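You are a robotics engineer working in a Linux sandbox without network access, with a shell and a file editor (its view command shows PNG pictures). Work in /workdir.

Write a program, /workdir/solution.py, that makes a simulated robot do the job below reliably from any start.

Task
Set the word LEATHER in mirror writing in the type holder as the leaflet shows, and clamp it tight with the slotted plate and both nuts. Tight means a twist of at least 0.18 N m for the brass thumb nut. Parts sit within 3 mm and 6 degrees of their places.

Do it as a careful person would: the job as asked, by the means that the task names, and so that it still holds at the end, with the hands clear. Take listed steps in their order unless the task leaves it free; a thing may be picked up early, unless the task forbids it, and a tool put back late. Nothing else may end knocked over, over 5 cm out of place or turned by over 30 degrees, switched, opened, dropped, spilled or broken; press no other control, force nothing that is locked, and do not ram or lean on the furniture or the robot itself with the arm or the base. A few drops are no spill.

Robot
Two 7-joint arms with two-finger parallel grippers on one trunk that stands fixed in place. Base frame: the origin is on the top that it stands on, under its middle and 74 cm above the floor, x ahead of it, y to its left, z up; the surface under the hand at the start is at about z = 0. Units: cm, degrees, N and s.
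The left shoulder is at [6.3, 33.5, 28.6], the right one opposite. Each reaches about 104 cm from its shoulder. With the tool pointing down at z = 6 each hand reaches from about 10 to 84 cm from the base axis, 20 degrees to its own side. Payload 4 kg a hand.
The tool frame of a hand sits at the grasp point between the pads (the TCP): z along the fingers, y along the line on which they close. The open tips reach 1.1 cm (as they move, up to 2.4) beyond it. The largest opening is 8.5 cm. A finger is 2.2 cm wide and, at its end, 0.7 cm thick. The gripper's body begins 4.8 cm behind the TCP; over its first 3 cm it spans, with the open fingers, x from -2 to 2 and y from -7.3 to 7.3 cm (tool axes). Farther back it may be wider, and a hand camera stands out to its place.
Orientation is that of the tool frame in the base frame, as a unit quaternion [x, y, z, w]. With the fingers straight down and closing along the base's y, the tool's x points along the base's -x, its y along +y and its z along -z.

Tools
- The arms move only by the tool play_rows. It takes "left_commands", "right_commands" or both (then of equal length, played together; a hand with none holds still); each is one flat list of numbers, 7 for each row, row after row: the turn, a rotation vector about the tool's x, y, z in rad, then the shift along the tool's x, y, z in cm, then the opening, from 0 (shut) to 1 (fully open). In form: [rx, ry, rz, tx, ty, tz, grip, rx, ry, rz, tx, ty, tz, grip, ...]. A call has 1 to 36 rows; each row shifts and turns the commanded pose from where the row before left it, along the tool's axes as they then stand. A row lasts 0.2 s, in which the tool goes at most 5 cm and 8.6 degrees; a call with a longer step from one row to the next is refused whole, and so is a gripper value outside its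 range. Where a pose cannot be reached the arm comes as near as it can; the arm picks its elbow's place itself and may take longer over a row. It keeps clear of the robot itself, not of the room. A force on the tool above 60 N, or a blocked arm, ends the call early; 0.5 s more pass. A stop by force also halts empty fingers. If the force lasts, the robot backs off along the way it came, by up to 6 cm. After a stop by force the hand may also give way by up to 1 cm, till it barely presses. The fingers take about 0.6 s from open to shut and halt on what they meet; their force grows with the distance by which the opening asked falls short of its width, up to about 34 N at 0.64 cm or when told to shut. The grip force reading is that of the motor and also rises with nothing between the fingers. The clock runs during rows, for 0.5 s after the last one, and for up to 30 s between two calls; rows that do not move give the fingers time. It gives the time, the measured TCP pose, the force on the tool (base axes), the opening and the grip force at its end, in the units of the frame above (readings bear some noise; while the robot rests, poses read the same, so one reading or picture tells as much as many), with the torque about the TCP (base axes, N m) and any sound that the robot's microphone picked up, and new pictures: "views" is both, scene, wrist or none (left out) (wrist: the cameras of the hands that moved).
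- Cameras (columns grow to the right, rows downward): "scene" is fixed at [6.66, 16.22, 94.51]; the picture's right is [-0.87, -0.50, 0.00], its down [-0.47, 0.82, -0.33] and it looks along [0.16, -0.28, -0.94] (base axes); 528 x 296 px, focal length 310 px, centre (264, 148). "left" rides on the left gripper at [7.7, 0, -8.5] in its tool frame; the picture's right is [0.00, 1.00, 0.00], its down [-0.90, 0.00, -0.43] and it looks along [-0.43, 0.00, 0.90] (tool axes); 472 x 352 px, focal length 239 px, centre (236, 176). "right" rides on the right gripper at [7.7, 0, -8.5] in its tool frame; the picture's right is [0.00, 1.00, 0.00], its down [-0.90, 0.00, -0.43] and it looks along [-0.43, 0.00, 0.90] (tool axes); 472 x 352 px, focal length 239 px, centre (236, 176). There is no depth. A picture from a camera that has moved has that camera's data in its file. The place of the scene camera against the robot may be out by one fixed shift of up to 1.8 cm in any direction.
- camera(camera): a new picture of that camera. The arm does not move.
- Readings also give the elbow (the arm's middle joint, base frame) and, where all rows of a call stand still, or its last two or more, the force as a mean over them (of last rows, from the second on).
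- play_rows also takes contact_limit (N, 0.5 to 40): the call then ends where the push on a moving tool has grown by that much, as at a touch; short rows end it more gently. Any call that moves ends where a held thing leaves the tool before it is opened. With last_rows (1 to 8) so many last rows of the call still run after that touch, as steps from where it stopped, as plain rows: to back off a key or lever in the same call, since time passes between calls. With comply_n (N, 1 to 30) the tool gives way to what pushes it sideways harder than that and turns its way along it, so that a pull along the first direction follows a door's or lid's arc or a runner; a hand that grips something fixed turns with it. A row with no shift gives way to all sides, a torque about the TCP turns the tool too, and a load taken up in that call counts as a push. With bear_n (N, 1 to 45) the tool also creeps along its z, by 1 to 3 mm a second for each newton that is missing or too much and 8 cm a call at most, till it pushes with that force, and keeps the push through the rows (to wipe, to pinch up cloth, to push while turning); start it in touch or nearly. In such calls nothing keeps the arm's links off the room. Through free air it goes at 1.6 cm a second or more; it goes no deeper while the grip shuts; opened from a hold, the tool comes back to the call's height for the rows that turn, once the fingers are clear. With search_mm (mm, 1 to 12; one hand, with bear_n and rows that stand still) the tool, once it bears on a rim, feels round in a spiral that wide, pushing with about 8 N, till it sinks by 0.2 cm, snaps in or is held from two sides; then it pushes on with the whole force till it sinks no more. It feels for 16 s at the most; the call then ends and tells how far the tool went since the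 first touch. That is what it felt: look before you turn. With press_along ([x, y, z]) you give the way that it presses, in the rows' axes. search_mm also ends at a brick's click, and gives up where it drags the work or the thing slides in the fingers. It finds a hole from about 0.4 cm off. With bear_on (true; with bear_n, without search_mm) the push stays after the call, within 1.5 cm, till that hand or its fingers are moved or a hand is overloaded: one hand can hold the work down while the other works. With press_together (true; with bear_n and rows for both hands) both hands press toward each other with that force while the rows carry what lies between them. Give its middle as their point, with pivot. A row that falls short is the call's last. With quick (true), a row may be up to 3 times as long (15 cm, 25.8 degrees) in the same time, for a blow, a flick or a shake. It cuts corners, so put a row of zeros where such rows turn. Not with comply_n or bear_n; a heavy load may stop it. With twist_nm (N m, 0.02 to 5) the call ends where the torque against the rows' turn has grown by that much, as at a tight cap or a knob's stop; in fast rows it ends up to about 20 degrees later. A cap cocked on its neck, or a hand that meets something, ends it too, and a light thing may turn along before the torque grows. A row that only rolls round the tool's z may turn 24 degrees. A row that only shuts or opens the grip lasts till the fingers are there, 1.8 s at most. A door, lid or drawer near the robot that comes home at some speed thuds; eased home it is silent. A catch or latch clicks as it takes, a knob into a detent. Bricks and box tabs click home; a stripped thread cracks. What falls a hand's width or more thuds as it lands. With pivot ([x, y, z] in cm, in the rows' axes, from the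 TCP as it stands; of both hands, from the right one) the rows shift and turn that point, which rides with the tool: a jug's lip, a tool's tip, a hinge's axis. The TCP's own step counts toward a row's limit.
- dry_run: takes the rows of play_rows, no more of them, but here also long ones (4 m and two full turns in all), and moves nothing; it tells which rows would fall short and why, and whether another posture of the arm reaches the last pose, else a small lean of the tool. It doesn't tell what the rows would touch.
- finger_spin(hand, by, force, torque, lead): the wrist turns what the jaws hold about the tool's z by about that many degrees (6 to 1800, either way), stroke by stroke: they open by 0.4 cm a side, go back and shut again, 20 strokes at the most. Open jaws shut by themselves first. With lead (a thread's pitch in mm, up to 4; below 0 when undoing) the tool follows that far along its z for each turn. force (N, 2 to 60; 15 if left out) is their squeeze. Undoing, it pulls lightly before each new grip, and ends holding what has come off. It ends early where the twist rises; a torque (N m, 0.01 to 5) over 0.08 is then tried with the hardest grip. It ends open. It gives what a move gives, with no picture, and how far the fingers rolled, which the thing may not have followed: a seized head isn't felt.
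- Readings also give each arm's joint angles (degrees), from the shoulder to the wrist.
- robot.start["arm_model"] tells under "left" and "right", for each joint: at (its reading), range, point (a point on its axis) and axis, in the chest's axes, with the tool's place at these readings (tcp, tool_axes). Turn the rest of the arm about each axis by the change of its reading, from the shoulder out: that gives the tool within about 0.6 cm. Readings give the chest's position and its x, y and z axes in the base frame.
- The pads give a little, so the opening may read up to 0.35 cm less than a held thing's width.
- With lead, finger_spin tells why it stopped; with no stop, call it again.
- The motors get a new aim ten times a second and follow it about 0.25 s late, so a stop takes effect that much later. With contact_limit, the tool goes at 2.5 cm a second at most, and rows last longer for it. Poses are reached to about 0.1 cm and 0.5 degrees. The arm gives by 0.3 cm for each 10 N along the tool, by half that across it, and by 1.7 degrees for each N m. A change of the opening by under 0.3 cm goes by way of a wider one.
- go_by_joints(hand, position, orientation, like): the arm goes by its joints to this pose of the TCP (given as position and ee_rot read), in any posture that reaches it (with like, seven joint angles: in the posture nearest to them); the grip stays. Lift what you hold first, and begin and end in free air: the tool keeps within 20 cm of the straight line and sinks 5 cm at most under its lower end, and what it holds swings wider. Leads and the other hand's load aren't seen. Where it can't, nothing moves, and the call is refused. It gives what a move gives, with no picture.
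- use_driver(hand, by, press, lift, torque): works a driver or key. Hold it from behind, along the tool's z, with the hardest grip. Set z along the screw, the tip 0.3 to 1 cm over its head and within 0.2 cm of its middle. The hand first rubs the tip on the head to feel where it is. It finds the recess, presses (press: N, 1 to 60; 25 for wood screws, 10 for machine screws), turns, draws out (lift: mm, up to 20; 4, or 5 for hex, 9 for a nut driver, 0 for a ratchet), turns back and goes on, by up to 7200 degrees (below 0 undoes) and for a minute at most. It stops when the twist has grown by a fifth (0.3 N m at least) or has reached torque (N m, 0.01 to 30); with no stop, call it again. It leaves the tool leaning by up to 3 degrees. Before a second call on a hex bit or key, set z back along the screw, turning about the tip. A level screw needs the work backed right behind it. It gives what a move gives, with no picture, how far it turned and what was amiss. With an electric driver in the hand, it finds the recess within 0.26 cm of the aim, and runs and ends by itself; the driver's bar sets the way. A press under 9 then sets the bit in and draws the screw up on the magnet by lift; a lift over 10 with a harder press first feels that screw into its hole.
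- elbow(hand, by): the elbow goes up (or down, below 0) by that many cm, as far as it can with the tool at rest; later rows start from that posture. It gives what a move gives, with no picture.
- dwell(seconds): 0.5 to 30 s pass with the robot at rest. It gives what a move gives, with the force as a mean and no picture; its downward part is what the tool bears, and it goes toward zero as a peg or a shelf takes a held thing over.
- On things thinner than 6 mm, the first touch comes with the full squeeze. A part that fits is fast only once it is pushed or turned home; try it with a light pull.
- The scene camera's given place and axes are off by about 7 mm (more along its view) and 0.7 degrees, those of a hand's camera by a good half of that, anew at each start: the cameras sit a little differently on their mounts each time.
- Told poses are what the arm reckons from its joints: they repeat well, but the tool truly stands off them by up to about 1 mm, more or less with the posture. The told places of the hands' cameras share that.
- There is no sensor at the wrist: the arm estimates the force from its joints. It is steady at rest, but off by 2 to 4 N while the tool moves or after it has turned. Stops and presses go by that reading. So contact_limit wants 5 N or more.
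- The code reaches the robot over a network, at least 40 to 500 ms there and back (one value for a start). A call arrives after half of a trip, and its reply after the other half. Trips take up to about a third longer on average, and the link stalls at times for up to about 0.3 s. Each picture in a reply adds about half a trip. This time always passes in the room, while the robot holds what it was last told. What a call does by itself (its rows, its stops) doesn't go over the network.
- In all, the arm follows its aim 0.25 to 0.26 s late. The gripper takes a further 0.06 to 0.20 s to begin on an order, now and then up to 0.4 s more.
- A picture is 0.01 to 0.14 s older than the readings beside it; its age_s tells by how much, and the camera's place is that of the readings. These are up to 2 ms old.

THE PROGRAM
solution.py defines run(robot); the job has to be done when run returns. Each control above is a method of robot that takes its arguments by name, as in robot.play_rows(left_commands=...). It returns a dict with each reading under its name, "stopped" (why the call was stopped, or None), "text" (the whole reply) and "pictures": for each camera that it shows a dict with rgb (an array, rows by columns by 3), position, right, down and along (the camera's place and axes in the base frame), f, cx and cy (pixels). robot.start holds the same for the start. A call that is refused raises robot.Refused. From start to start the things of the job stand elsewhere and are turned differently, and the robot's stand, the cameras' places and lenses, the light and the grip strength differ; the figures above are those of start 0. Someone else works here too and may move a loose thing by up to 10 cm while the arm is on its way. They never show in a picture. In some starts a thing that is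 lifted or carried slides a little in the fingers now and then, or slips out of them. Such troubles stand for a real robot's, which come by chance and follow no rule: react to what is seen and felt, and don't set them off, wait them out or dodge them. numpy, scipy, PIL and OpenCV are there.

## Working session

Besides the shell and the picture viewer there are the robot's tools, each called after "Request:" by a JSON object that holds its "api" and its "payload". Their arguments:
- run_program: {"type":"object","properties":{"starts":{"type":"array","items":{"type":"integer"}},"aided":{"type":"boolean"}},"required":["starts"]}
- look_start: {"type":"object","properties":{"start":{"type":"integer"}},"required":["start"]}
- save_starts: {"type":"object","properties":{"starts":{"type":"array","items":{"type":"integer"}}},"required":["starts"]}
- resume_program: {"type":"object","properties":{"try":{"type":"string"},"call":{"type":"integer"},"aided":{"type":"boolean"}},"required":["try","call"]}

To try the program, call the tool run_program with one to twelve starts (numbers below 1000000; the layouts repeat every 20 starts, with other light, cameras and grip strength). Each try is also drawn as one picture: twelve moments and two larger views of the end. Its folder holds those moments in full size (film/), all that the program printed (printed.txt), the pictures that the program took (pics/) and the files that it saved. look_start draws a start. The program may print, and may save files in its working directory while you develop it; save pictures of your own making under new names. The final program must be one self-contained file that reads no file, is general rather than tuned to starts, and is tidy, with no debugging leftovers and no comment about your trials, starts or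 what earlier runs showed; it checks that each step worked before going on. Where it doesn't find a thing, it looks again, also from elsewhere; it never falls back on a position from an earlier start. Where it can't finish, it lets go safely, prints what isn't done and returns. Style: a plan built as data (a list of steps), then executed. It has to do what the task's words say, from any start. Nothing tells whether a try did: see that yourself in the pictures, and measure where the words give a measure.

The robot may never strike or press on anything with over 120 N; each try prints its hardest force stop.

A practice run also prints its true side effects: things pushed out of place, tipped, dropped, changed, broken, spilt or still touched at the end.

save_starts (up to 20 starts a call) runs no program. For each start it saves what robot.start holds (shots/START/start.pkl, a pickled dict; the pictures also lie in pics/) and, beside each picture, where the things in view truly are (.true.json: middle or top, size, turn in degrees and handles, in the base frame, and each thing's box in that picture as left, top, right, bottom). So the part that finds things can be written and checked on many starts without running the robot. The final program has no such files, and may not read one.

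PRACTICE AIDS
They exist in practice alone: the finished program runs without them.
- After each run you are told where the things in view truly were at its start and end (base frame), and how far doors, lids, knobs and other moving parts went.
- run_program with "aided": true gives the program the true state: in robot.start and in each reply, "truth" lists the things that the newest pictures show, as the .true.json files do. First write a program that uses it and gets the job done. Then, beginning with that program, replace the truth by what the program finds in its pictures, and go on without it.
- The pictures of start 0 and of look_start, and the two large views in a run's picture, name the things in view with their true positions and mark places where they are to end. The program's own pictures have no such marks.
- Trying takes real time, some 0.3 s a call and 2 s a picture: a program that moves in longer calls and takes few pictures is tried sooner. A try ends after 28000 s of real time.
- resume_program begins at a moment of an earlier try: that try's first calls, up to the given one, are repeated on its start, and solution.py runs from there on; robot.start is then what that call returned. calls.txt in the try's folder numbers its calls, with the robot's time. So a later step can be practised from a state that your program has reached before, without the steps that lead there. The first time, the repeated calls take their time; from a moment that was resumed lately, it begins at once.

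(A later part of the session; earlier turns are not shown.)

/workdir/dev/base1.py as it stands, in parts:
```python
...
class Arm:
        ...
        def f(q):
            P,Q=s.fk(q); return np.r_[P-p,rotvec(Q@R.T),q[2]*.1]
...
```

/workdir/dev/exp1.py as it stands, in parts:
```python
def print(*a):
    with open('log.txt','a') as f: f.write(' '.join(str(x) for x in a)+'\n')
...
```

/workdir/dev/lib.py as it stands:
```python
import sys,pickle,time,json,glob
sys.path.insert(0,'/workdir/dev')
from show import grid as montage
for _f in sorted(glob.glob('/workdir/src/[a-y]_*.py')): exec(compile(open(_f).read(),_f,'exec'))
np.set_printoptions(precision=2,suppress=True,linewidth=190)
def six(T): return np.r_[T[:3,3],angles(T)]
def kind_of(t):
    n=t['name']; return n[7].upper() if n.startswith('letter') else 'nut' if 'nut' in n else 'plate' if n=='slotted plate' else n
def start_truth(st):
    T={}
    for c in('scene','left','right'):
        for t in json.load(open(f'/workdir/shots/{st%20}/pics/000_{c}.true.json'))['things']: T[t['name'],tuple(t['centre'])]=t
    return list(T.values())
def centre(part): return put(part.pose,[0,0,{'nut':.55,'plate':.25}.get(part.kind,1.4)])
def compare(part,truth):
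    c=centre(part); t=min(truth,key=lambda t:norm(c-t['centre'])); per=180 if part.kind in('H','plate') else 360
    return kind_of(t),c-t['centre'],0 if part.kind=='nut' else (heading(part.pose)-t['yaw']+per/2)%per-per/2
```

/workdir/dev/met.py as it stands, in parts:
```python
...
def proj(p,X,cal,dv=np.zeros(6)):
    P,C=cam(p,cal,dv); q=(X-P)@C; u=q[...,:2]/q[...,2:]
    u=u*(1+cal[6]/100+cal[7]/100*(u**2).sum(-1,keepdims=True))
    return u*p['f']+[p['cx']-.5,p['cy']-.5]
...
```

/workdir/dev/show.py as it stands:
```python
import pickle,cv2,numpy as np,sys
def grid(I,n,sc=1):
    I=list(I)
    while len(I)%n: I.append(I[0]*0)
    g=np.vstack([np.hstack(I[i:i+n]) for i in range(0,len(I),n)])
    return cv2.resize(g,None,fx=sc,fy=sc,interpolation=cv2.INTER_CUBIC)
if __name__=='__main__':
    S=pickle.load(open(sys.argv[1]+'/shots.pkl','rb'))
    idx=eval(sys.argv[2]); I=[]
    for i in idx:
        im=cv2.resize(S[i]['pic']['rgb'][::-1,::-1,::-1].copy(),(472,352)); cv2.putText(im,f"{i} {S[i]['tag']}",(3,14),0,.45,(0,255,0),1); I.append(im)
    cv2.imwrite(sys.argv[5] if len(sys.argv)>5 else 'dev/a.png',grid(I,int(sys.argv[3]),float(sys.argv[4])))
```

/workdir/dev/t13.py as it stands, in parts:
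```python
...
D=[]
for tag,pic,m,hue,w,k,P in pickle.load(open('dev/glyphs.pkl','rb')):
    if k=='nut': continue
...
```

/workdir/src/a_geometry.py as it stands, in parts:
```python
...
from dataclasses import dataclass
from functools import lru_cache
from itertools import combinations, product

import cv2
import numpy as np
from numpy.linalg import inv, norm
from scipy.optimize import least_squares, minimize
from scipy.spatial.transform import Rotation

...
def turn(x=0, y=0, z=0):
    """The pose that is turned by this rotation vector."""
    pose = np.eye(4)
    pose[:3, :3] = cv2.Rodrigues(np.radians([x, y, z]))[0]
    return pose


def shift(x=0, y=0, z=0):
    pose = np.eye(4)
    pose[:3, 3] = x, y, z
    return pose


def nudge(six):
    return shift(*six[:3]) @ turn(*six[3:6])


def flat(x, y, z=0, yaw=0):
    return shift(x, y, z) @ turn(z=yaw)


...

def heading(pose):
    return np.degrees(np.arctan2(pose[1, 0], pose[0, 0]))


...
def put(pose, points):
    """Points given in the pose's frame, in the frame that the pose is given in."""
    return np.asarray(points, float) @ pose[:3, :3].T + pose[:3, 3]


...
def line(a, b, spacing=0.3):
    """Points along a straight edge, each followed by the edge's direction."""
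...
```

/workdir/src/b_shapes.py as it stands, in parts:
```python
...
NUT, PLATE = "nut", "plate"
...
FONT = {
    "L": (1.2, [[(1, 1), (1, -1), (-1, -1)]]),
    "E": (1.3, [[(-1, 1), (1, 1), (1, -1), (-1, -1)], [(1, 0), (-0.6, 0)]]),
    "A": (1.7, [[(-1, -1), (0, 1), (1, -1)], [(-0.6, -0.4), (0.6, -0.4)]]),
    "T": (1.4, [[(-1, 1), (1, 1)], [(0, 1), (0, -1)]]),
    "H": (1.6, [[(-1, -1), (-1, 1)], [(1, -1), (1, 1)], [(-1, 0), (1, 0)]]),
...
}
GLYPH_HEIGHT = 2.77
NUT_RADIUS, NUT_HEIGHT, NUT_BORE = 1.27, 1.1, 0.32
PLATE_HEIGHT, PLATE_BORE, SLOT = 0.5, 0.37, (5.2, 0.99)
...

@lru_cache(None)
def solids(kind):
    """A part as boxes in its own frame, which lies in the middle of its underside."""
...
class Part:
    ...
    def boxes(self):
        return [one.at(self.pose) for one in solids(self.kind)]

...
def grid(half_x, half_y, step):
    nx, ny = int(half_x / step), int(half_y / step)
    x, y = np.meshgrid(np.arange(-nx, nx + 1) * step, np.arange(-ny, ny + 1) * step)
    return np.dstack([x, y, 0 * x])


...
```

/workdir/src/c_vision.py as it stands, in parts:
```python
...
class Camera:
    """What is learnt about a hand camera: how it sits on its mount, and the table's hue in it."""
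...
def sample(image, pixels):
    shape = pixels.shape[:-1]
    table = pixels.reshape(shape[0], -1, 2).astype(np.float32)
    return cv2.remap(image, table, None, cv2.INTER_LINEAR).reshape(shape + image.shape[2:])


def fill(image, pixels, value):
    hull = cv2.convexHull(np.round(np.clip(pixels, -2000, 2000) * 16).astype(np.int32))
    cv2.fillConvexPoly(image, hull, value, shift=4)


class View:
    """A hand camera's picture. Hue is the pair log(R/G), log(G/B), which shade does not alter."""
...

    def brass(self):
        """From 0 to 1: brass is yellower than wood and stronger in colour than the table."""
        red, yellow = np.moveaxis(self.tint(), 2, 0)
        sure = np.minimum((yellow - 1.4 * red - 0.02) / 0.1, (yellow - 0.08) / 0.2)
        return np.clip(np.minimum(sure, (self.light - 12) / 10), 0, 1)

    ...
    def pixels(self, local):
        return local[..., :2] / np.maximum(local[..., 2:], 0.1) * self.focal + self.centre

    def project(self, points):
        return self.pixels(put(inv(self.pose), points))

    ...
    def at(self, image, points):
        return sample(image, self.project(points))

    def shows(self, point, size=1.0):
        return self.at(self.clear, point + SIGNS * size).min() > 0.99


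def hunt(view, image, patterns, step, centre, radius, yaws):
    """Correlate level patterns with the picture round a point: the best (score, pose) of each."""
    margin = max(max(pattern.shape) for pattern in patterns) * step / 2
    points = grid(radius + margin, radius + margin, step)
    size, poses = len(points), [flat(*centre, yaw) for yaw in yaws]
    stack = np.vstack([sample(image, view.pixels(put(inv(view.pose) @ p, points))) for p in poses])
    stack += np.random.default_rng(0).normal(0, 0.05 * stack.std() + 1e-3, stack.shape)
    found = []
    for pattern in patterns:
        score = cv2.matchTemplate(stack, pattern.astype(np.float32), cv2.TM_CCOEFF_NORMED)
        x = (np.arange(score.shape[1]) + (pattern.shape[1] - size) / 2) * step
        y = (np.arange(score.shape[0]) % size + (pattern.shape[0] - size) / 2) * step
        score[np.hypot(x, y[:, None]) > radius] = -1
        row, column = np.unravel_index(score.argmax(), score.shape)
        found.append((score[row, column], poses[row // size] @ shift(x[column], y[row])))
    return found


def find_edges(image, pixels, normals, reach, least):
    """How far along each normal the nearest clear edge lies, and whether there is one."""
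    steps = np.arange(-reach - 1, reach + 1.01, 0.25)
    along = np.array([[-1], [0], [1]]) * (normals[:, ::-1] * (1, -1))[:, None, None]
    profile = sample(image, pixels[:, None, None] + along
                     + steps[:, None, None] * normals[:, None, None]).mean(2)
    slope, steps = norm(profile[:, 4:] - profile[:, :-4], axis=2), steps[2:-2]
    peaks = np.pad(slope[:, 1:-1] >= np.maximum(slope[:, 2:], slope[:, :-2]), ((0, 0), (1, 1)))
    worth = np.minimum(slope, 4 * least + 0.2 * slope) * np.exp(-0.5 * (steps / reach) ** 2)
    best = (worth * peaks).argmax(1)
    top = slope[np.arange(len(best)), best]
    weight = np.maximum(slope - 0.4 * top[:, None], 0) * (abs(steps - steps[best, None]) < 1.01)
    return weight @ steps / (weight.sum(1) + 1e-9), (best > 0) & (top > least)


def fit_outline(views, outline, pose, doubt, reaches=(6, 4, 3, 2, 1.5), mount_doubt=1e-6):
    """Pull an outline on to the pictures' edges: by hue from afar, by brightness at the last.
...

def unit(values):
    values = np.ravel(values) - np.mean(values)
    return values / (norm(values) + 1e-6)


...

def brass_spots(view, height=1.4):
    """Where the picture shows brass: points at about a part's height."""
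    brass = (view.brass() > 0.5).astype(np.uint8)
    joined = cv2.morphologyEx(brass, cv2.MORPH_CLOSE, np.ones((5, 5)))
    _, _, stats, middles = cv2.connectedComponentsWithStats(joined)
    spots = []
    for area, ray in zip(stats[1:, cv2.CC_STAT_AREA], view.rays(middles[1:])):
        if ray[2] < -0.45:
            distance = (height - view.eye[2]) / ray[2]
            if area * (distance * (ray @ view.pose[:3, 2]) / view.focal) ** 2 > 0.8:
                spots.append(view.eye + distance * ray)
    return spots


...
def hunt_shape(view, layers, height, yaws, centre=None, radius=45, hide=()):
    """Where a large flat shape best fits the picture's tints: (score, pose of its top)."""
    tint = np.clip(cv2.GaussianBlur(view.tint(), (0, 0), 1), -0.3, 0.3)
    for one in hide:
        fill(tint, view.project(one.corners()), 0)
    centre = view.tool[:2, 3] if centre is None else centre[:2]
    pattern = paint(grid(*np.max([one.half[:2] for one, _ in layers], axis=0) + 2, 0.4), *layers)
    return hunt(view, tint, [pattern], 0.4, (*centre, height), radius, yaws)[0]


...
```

View /workdir/dev/a.png

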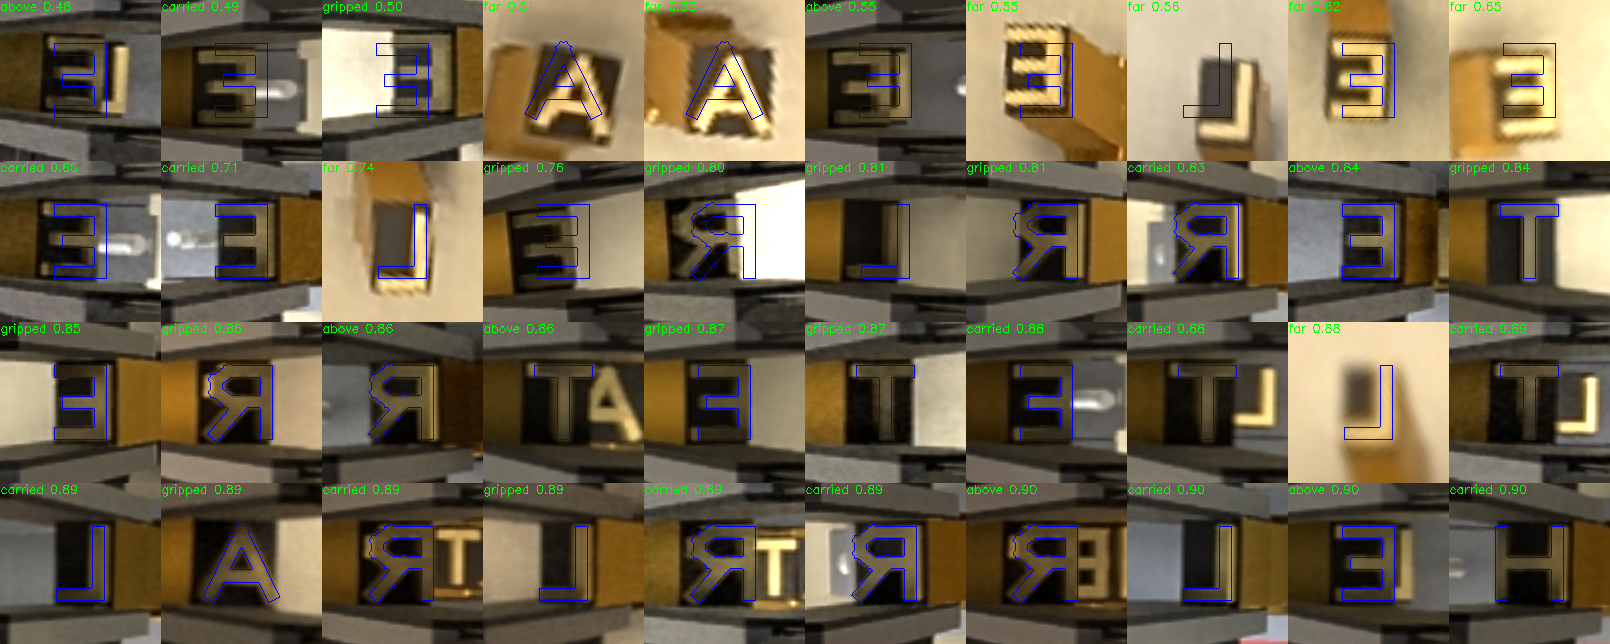

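```bash
cd /workdir && python - <<'E'
import re
p='src/b_shapes.py'; s=open(p).read()
i=s.index('@lru_cache(None)\ndef face')
s=s[:i]+'''def ink(kind, points, blur):
    """From 0 to 1: how bright the top of a type or nut is at these points."""
    if kind == NUT:
        return 0.5 + 0.5 * np.tanh((norm(points, axis=-1) - NUT_BORE) / blur)
    width, strokes = FONT[kind]
    inside = []
    for stroke in strokes:
        knots = np.array(stroke) * (width / 2 - 0.243, 0.624)
        for a, b in zip(knots, knots[1:]):
            way, off = (b - a) / norm(b - a), points[..., :2] - (a + b) / 2
            inside.append(np.minimum(norm(b - a) / 2 + 0.125 - abs(off @ way),
                                     0.133 - abs(off @ (way[1], -way[0]))))
    return 0.5 + 0.5 * np.tanh(np.max(inside, axis=0) / blur)
'''
s=s.replace('GLYPH_HEIGHT = 2.77','TYPE_HEIGHT, RELIEF = 2.8, 0.15').replace('1.27, 1.1, 0.32','1.245, 1.1, 0.315')
open(p,'w').write(s)
p='src/c_vision.py'; s=open(p).read()
a=s.index('def hunt(view'); b=s.index('def find_edges')
s=s[:a]+'''def hunt(view, image, patterns, step, centre, radius, yaws):
    """Correlate level patterns with the picture round a point.

    Gives (score, pose, name) for each pattern at each yaw, the best first.
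    """
    margin = max(max(pattern.shape) for pattern in patterns.values()) * step / 2
    points = grid(radius + margin, radius + margin, step)
    size, poses = len(points), [flat(*centre, yaw) for yaw in yaws]
    stack = np.vstack([sample(image, view.pixels(put(inv(view.pose) @ p, points))) for p in poses])
    stack += np.random.default_rng(0).normal(0, 0.05 * stack.std() + 1e-3, stack.shape)
    found = []
    for name, pattern in patterns.items():
        scores = cv2.matchTemplate(stack, pattern.astype(np.float32), cv2.TM_CCOEFF_NORMED)
        y, x = ((np.arange(size - n + 1) + (n - size) / 2) * step for n in pattern.shape[:2])
        for index, pose in enumerate(poses):
            score = np.where(np.hypot(x, y[:, None]) > radius, -1, scores[index * size:][:len(y)])
            row, column = np.unravel_index(score.argmax(), score.shape)
            found.append((score[row, column], pose @ shift(x[column], y[row]), name))
    return sorted(found, key=itemgetter(0), reverse=True)


'''+s[b:]
a=s.index('def unit(values)'); b=s.index('def brass_spots')
s=s[:a]+'''def glyph_misfit(view, letter, top):
    """A function of the face's pose: what its glyph, unevenly lit, leaves unexplained there."""
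    half, eye = np.array([FONT[letter][0] / 2, 0.9, 1]), put(inv(top), view.eye)
    slant, blur = -RELIEF * eye * (1, 1, 0) / max(eye[2], 1), 0.8 * norm(eye) / view.focal
    points = grid(*half[:2] + 0.1, 0.06).reshape(-1, 3)
    points = points[(abs(points + slant) < half - 0.04).all(1) | (ink(letter, points, 0.1) > 0.8)]
    bright = ink(letter, points, blur)
    bright = (bright + np.maximum(bright, ink(letter, points + 0.75 * slant, blur))) / 2
    basis = np.c_[np.ones(len(points)), bright, bright[:, None] * points[:, :2]]
    solver = np.linalg.solve(basis.T @ basis + np.diag([0, 0, 0.02, 0.02]) * len(points), basis.T)

    def misfit(pose):
        light = np.sqrt(view.at(view.light, put(pose, points)))
        light = (light - light.mean()) / (norm(light - light.mean()) + 1e-6)
        gains = solver @ light
        return light - basis @ gains if gains[1] > 0.01 else np.ones(len(light)) / np.sqrt(len(light))

    return misfit


def fit_glyph(views, letter, pose, doubt):
    """Lay a type's glyph on to the pictures. Gives the pose and the poorest correlation."""
    top, doubt, state = pose @ shift(z=TYPE_HEIGHT), np.array(doubt, float), np.zeros(6)
    misfits = [glyph_misfit(view, letter, top) for view in views]

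    def misses(state):
        return 40 * np.hstack([misfit(top @ nudge(state)) for misfit in misfits])

    for _ in range(10):
        slopes = np.array([(misses(state + step) - misses(state - step)) / (2 * step.max())
                           for step in np.diag([0.02, 0.02, 0.02, 1.5, 1.5, 1.5])])
        state -= np.linalg.solve(slopes @ slopes.T + np.diag(doubt ** -2),
                                 slopes @ misses(state) + state / doubt ** 2)
    top = top @ nudge(state)
    worst = max(norm(misfit(top)) for misfit in misfits)
    return top @ shift(z=-TYPE_HEIGHT), np.sqrt(max(1 - worst ** 2, 0))


def hunt_tops(view, kinds, top, radius, yaws):
    halves = {kind: (0.85, 0.85) if kind == NUT else (FONT[kind][0] / 2 - 0.03, 0.85) for kind in kinds}
    patterns = {kind: ink(kind, grid(*half, 0.1), 0.1) for kind, half in halves.items()}
    return hunt(view, np.sqrt(view.light), patterns, 0.1, top, radius, yaws)


def read_type(view, top, radius):
    """The standing type whose glyph lies near this point, or None."""
    tried, fits = [], []
    for score, pose, letter in hunt_tops(view, FONT, top, radius, range(0, 360, 10)):
        if score < 0.55 or len(tried) == 8:
            break
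        period = 180 if letter == "H" else 360
        if all(letter != other or abs(wrap(heading(pose) - yaw, period)) > 35 for other, yaw in tried):
            tried.append((letter, heading(pose)))
            pose, match = fit_glyph([view], letter, pose @ shift(z=-TYPE_HEIGHT), (0.3, 0.3, 0.1, 2, 2, 10))
            fits.append((match, pose, letter))
    fits.sort(key=itemgetter(0), reverse=True)
    read_type.fits = fits
    if not fits or fits[0][0] < 0.9 or (len(fits) > 1 and 1 - fits[1][0] < 1.6 * (1 - fits[0][0])):
        return None
    _, pose, letter = fits[0]
    return Part(letter, pose, norm(view.eye - top))


def read_nut(view, top, radius):
    """The flat nut whose bore lies near this point, or None."""
    score, pose, _ = hunt_tops(view, [NUT], top, radius, [0])[0]
    if score < 0.7:
        return None
    pose, share = fit_outline([view], nut_outline, pose @ shift(z=-NUT_HEIGHT),
                              (0.3, 0.3, 0.2, 1, 1, 0.01), (2.5, 2, 1.5))
    return Part(NUT, pose, norm(view.eye - top)) if share > 0.7 else None


'''+s[b:]
s=s.replace("return hunt(view, tint, [pattern], 0.4, (*centre, height), radius, yaws)[0]","return hunt(view, tint, {None: pattern}, 0.4, (*centre, height), radius, yaws)[0][:2]")
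open(p,'w').write(s)
p='src/a_geometry.py'; s=open(p).read()
s=s.replace("from itertools import combinations, product\n","from itertools import combinations, product\nfrom operator import itemgetter\n").replace("from scipy.optimize import least_squares, minimize\n","")
s=s.replace("def heading(pose)","def wrap(angle, period=360):\n    return (angle + period / 2) % period - period / 2\n\n\ndef heading(pose)")
open(p,'w').write(s)
E
cat > dev/t14.py <<'E'
from lib import *
rng=np.random.default_rng(0); R={}; t0=time.time()
for i,(tag,pic,m,hue,w,k,P) in enumerate(pickle.load(open('dev/glyphs.pkl','rb'))):
    if tag not in('far','hover','low') or (tag=='far' and i%2): continue
    cam=Camera(); cam.mount,cam.table_hue=m,hue; v=View(pic,cam,w); off=np.r_[rng.uniform(-.6,.6,2),0]
    if k=='nut':
        p=read_nut(v,put(P,[0,0,1.1])+off,1.2); q=read_type(v,put(P,[0,0,2.8])+off,2); print('nut',tag,p is not None,q and q.kind,read_type.fits and round(read_type.fits[0][0],2),end='; '); continue
    p=read_type(v,put(P,[0,0,2.8])+off,2); ok=lambda f:f[2]==k and abs(wrap(heading(f[1])-heading(P),180 if k=='H' else 360))<15
    good=max([f[0] for f in read_type.fits if ok(f)]+[0]); bad=max([(f[0],f[2]) for f in read_type.fits if not ok(f)]+[(0,'')])
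    R.setdefault(tag,[]).append((good,bad[0]))
    if not p or not ok((0,p.pose,p.kind)): print('\n',i,tag,k,p and p.kind,round(good,3),bad,norm(v.eye-P[:3,3]).round())
for k,v in R.items(): print(k,np.percentile(v,[0,5,50,95,100],axis=0).T)
print(time.time()-t0)
E
python dev/t14.py
```

```text
nut far True None 0.81; nut far True None 0.83; nut far True None 0.81; nut far True None 0.81; nut far True None 0.8; nut far True None 0.81; nut far True None 0.88; nut far True None 0.81; nut far True None 0.82; nut far False None 0.82; 
 82 far L L 0.873 (np.float64(0.925877118805641), 'L') 32.0

 84 far H None 0.926 (np.float64(0.9204175455774735), 'L') 31.0

 88 far E None 0.907 (np.float64(0.892502496377223), 'L') 28.0
nut far True None 0.83; nut far True None 0.82; nut far True None 0.81; 
 128 far L None 0.978 (np.float64(0.8559886489011796), 'L') 27.0

 164 far A None 0.945 (np.float64(0.9200679105318712), 'L') 27.0

 174 far R None 0.919 (np.float64(0.8873309461308194), 'L') 32.0

 184 far M None 0.928 (np.float64(0.8957194966958487), 'L') 33.0
nut far True None 0.89; 
 222 far L None 0.785 (np.float64(0.9083220894747868), 'L') 32.0
nut far True None 0.86; nut far True None 0.81; nut far True None 0.81; nut far True None 0.85; nut far True None 0.87; nut far True None 0.84; nut far True None 0.8; 
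 328 far T None 0.974 (np.float64(0.9760151217721821), 'L') 22.0
nut far True None 0.82; 
 360 far M None 0.947 (np.float64(0.9156067312820406), 'L') 28.0

 364 far M None 0.914 (np.float64(0.8675704165295524), 'L') 33.0
nut far True None 0.86; nut far True None 0.88; 
 388 far L None 0.992 (np.float64(0.8808336894956389), 'L') 23.0

 392 far L None 0.978 (np.float64(0.8320573712524068), 'T') 30.0

 396 far M None 0.959 (np.float64(0.9382248088064664), 'L') 29.0

 412 far E None 0.926 (np.float64(0.8892449186449355), 'L') 31.0

 446 far M None 0.926 (np.float64(0.887225673702466), 'L') 33.0
nut hover True None 0.71; nut low True None 0.75; nut hover True None 0.73; nut low True None 0.84; 
 532 low T None 0.958 (np.float64(0.9500760219799946), 'L') 16.0
nut hover True None 0.79; nut low True None 0.79; nut hover False None 0.77; nut low True None 0.77; 
 583 low T None 0.957 (np.float64(0.9606707768772756), 'L') 16.0
nut hover True None 0.81; nut low True None 0.77; nut hover True None 0.82; nut low True None 0.84; nut hover True None 0.79; nut low True None 0.79; nut hover True None 0.82; nut low True None 0.84; far [[0.78 0.93 0.97 0.99 0.99]
 [0.67 0.77 0.86 0.92 0.98]]
hover [[0.93 0.95 0.97 0.99 0.99]
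 [0.72 0.73 0.83 0.91 0.94]]
low [[0.93 0.94 0.96 0.98 0.99]
 [0.73 0.73 0.8  0.93 0.96]]
33.66071128845215
```

```bash
cd /workdir && python - <<'E'
p='src/c_vision.py'; s=open(p).read()
a=s.index('def read_type'); b=s.index('def read_nut')
s=s[:a]+'''def brass_match(view, centre):
    """A function of a part: the share of the brass round this point that its shape explains."""
    reach = int(3.2 * view.focal / put(inv(view.pose), centre)[2])
    middle = view.project(centre)
    brass = sample(view.brass, middle + grid(reach, reach, 0.5)[..., :2])
    total = (brass ** 2).sum() + 1e-6

    def match(part):
        shape = np.zeros_like(brass)
        corners = [2 * (view.project(one.corners()) - middle + reach) for one in part.boxes()]
        for pixels in corners:
            fill(shape, pixels, 1)
        if part.kind in FONT and (view.eye - part.pose[:3, 3]) @ part.pose[:3, 2] > TYPE_HEIGHT:
            fill(shape, corners[0][1::2], 0.5)
        return 1 - cv2.norm(brass, shape) ** 2 / total

    return match


def read_type(view, top, radius):
    """The standing type whose glyph lies near this point, or None if no reading stands out."""
    def differ(a, b):
        return a.kind != b.kind or abs(wrap(heading(a.pose) - heading(b.pose), PERIOD[a.kind])) > 35

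    tried, readings, outline = [], [], brass_match(view, top)
    for score, pose, letter in hunt_tops(view, FONT, top, radius, range(0, 360, 10)):
        guess = Part(letter, pose @ shift(z=-TYPE_HEIGHT))
        if score > 0.55 and len(tried) < 8 and all(differ(guess, other) for other in tried):
            tried.append(guess)
            pose, match = fit_glyph([view], letter, guess.pose, (0.3, 0.3, 0.1, 2, 2, 10))
            part = Part(letter, pose, norm(view.eye - top))
            readings.append((match + K * outline(part), match, part))
    read_type.fits = readings
    if not readings:
        return None
    worth, match, part = max(readings, key=itemgetter(0))
    rival = max((reading[0] for reading in readings if differ(reading[2], part)), default=0)
    return part if match > 0.9 and worth > rival + 0.04 else None


'''+s[b:]
s=s.replace('''    def brass(self):''','''    @cached_property
    def brass(self):''').replace('view.brass()','view.brass')
open(p,'w').write(s)
p='src/a_geometry.py'; s=open(p).read()
s=s.replace("import lru_cache","import cached_property, lru_cache"); open(p,'w').write(s)
p='src/b_shapes.py'; s=open(p).read()
s=s.replace("TYPE_HEIGHT, RELIEF","PERIOD = {**dict.fromkeys(FONT, 360), \"H\": 180, PLATE: 180, NUT: 15}\nTYPE_HEIGHT, RELIEF"); open(p,'w').write(s)
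E
cat > dev/t14.py <<'E'
from lib import *
import lib; lib.K=float(sys.argv[1])
rng=np.random.default_rng(0); R={}; t0=time.time(); I=[]
for i,(tag,pic,m,hue,w,k,P) in enumerate(pickle.load(open('dev/glyphs.pkl','rb'))):
    if tag not in('far','hover','low'): continue
    cam=Camera(); cam.mount,cam.table_hue=m,hue; v=View(pic,cam,w); off=np.r_[rng.uniform(-.6,.6,2),0]
    if k=='nut':
        p=read_nut(v,put(P,[0,0,1.1])+off,1.2)
        if not p: print(i,'nut',tag,hunt_tops(v,[NUT],put(P,[0,0,1.1]),1.2,[0])[0][0],fit_outline([v],nut_outline,P,(.3,.3,.2,1,1,.01),(2.5,2,1.5))[1]); I.append(v.at(v.rgb,put(P,grid(3,3,.04)))[::-1,:,::-1])
        continue
    p=read_type(v,put(P,[0,0,2.8])+off,2); ok=lambda f:f.kind==k and abs(wrap(heading(f.pose)-heading(P),PERIOD[k]))<15
    good=max([f[:2] for f in read_type.fits if ok(f[2])]+[(0,0)]); bad=max([(f[0],f[2].kind) for f in read_type.fits if not ok(f[2])]+[(0,'')])
    R.setdefault(tag,[]).append((good[1],good[0]-bad[0],(good[0]-good[1])/lib.K))
    if not p or not ok(p): print(i,tag,k,p and p.kind,np.round(good,3),round(bad[0],2),bad[1],norm(v.eye-P[:3,3]).round()); I.append(v.at(v.rgb,put(P,grid(3,3,.04)+(0,0,2)))[::-1,:,::-1])
for k,v in R.items(): print(k,np.percentile(v,[0,5,50],axis=0).T.ravel())
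print(time.time()-t0); cv2.imwrite('dev/a.png',montage(I,10))
E
python dev/t14.py .5
```

```text
76 nut far 0.95756304 0.6785714285714286
81 nut far 0.93192095 0.6428571428571429
82 far L None [1.1  0.87] 0.9 H 32.0
85 nut far 0.94842714 0.7321428571428571
114 far T None [1.13 0.96] 1.11 T 31.0
164 far A None [0 0] 0  27.0
202 far T None [1.27 0.96] 1.26 T 31.0
206 far A None [0.15 0.97] 0.33 L 27.0
233 far T None [1.29 0.94] 1.27 T 33.0
258 far V None [1.13 0.98] 1.12 A 28.0
337 far L L [0.69 0.98] 0.8 L 28.0
459 far A None [0 0] 0  29.0
467 nut far 0.93802977 0.6607142857142857
507 nut hover 0.8828796 0.75
560 nut hover 0.9443266 0.6071428571428571
561 nut low 0.9623072 0.7142857142857143
far [ 0.    0.93  0.97 -0.18  0.08  0.28 -1.65 -0.04  0.64]
hover [0.95 0.95 0.97 0.17 0.19 0.4  0.44 0.59 0.8 ]
low [0.93 0.94 0.96 0.13 0.15 0.47 0.56 0.69 0.85]
54.97150421142578[ WARN:0@55.155] global loadsave.cpp:1063 imwrite_ Unsupported depth image for selected encoder is fallbacked to CV_8U.
```

View /workdir/dev/a.png

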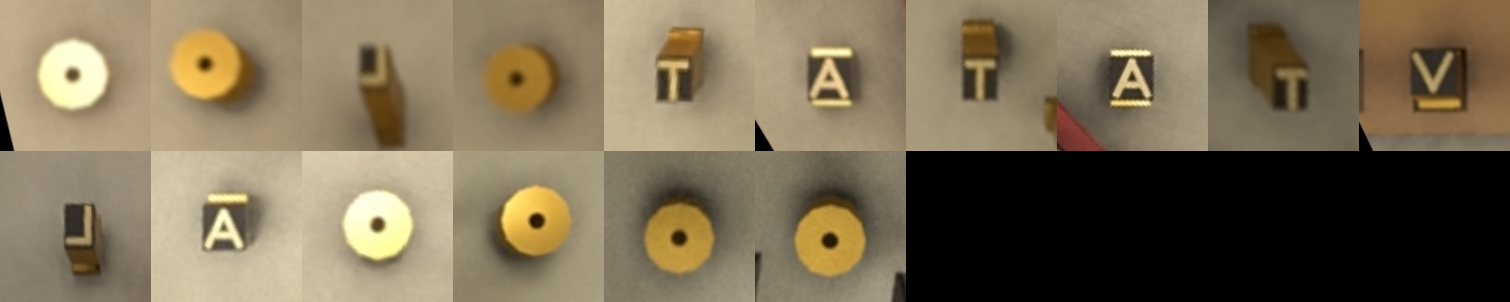

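```bash
cd /workdir && python - <<'E'
p='src/c_vision.py'; s=open(p).read()
s=s.replace("total = (brass ** 2).sum() + 1e-6","total = (brass ** 2).sum() + 0.05 * brass.size").replace("[1::2], 0.5)","[1::2], 0.3)").replace("K * outline","0.5 * outline").replace("    read_type.fits = readings\n","")
s=s.replace("if score < 0.7:\n        return None\n    pose, share = fit_outline([view], nut","if score < 0.75:\n        return None\n    pose, share = fit_outline([view], nut").replace("top)) if share > 0.7 else None","top)) if share > 0.5 else None")
open(p,'w').write(s)
E
cat > dev/t15.py <<'E'
from lib import *
def draw(im,proj,boxes,sc):
    for b in boxes:
        c=proj(b.corners())
        for i,j in combinations(range(8),2):
            if (SIGNS[i]==SIGNS[j]).sum()==2: cv2.line(im,tuple(np.round((c[i]+.5)*sc).astype(int).tolist()),tuple(np.round((c[j]+.5)*sc).astype(int).tolist()),(0,255,0),1)
M=[box(4.8,2.8,(0,5)).at(turn(z=a)) for a in(0,60,120)]+[box((-9,6),2.5,(11,14))]
REST=[box(7,2.4,(-1.4,-1))]+[box((s*5.5,s*6.5),2.6,(-1.4,.4)) for s in(-1,1)]
I=[]
for s in(0,3,5,8,9,17,18,7):
    p=pickle.load(open(f'shots/{s}/start.pkl','rb'))['pictures']['scene']; v=View(p,Camera(),8.5); sc=3
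    im=cv2.resize(p['rgb'][...,::-1],None,fx=sc,fy=sc,interpolation=cv2.INTER_CUBIC); draw(im,v.project,M,sc); I.append(cv2.getRectSubPix(im,(390,390),tuple(v.project(np.array([0,0,8.]))*sc)))
for st in(0,9):
    S=pickle.load(open(f'runs/009_start{st}/shots.pkl','rb'))
for st in (20,21):
    C=pickle.load(open('dev/cams007.pkl','rb')); cam=Camera(); cam.mount,cam.table_hue,H=C[st,'left']; t=[t for t in start_truth(st) if kind_of(t)=='plate'][0]; P=flat(*t['centre'][:2],1.4,t['yaw'])
    V=[View(s['pic'],cam,8.5) for s in pickle.load(open(f'runs/007_start{st}/shots.pkl','rb')) if s['hand']=='left']
    for v in sorted([v for v in V if v.shows(P[:3,3],2)],key=lambda v:norm(v.eye-P[:3,3]))[:2]:
        im=cv2.resize(v.rgb[...,::-1].astype(np.uint8),None,fx=2,fy=2,interpolation=cv2.INTER_CUBIC); draw(im,v.project,[b.at(P) for b in REST],2); I.append(cv2.getRectSubPix(im,(390,390),tuple(v.project(P[:3,3])*2)))
cv2.imwrite('dev/a.png',montage(I,4)); print([t for t in start_truth(1) if 'plate' in t['name'] or 'board' in t['name']])
E
python dev/t15.py
```

```text
[{'name': 'slotted plate', 'centre': [37.0, 23.5, 1.7], 'size': [20.0, 4.0, 0.5], 'yaw': 0.0, 'tilt': 0, 'foot_top_z': [1.4, 1.9]}, {'name': 'type board', 'centre': [41.5, 4.5, 0.5], 'size': [22.4, 10.0, 1.0], 'yaw': -90.0, 'tilt': 0, 'foot_top_z': [0.0, 1.0], 'box': [402, 72, 472, 142]}, {'name': 'plate rest', 'centre': [37.0, 23.5, 0.7], 'size': [5.2, 15.0, 1.4], 'yaw': -90.0, 'tilt': 0, 'foot_top_z': [0.0, 1.4]}]
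```

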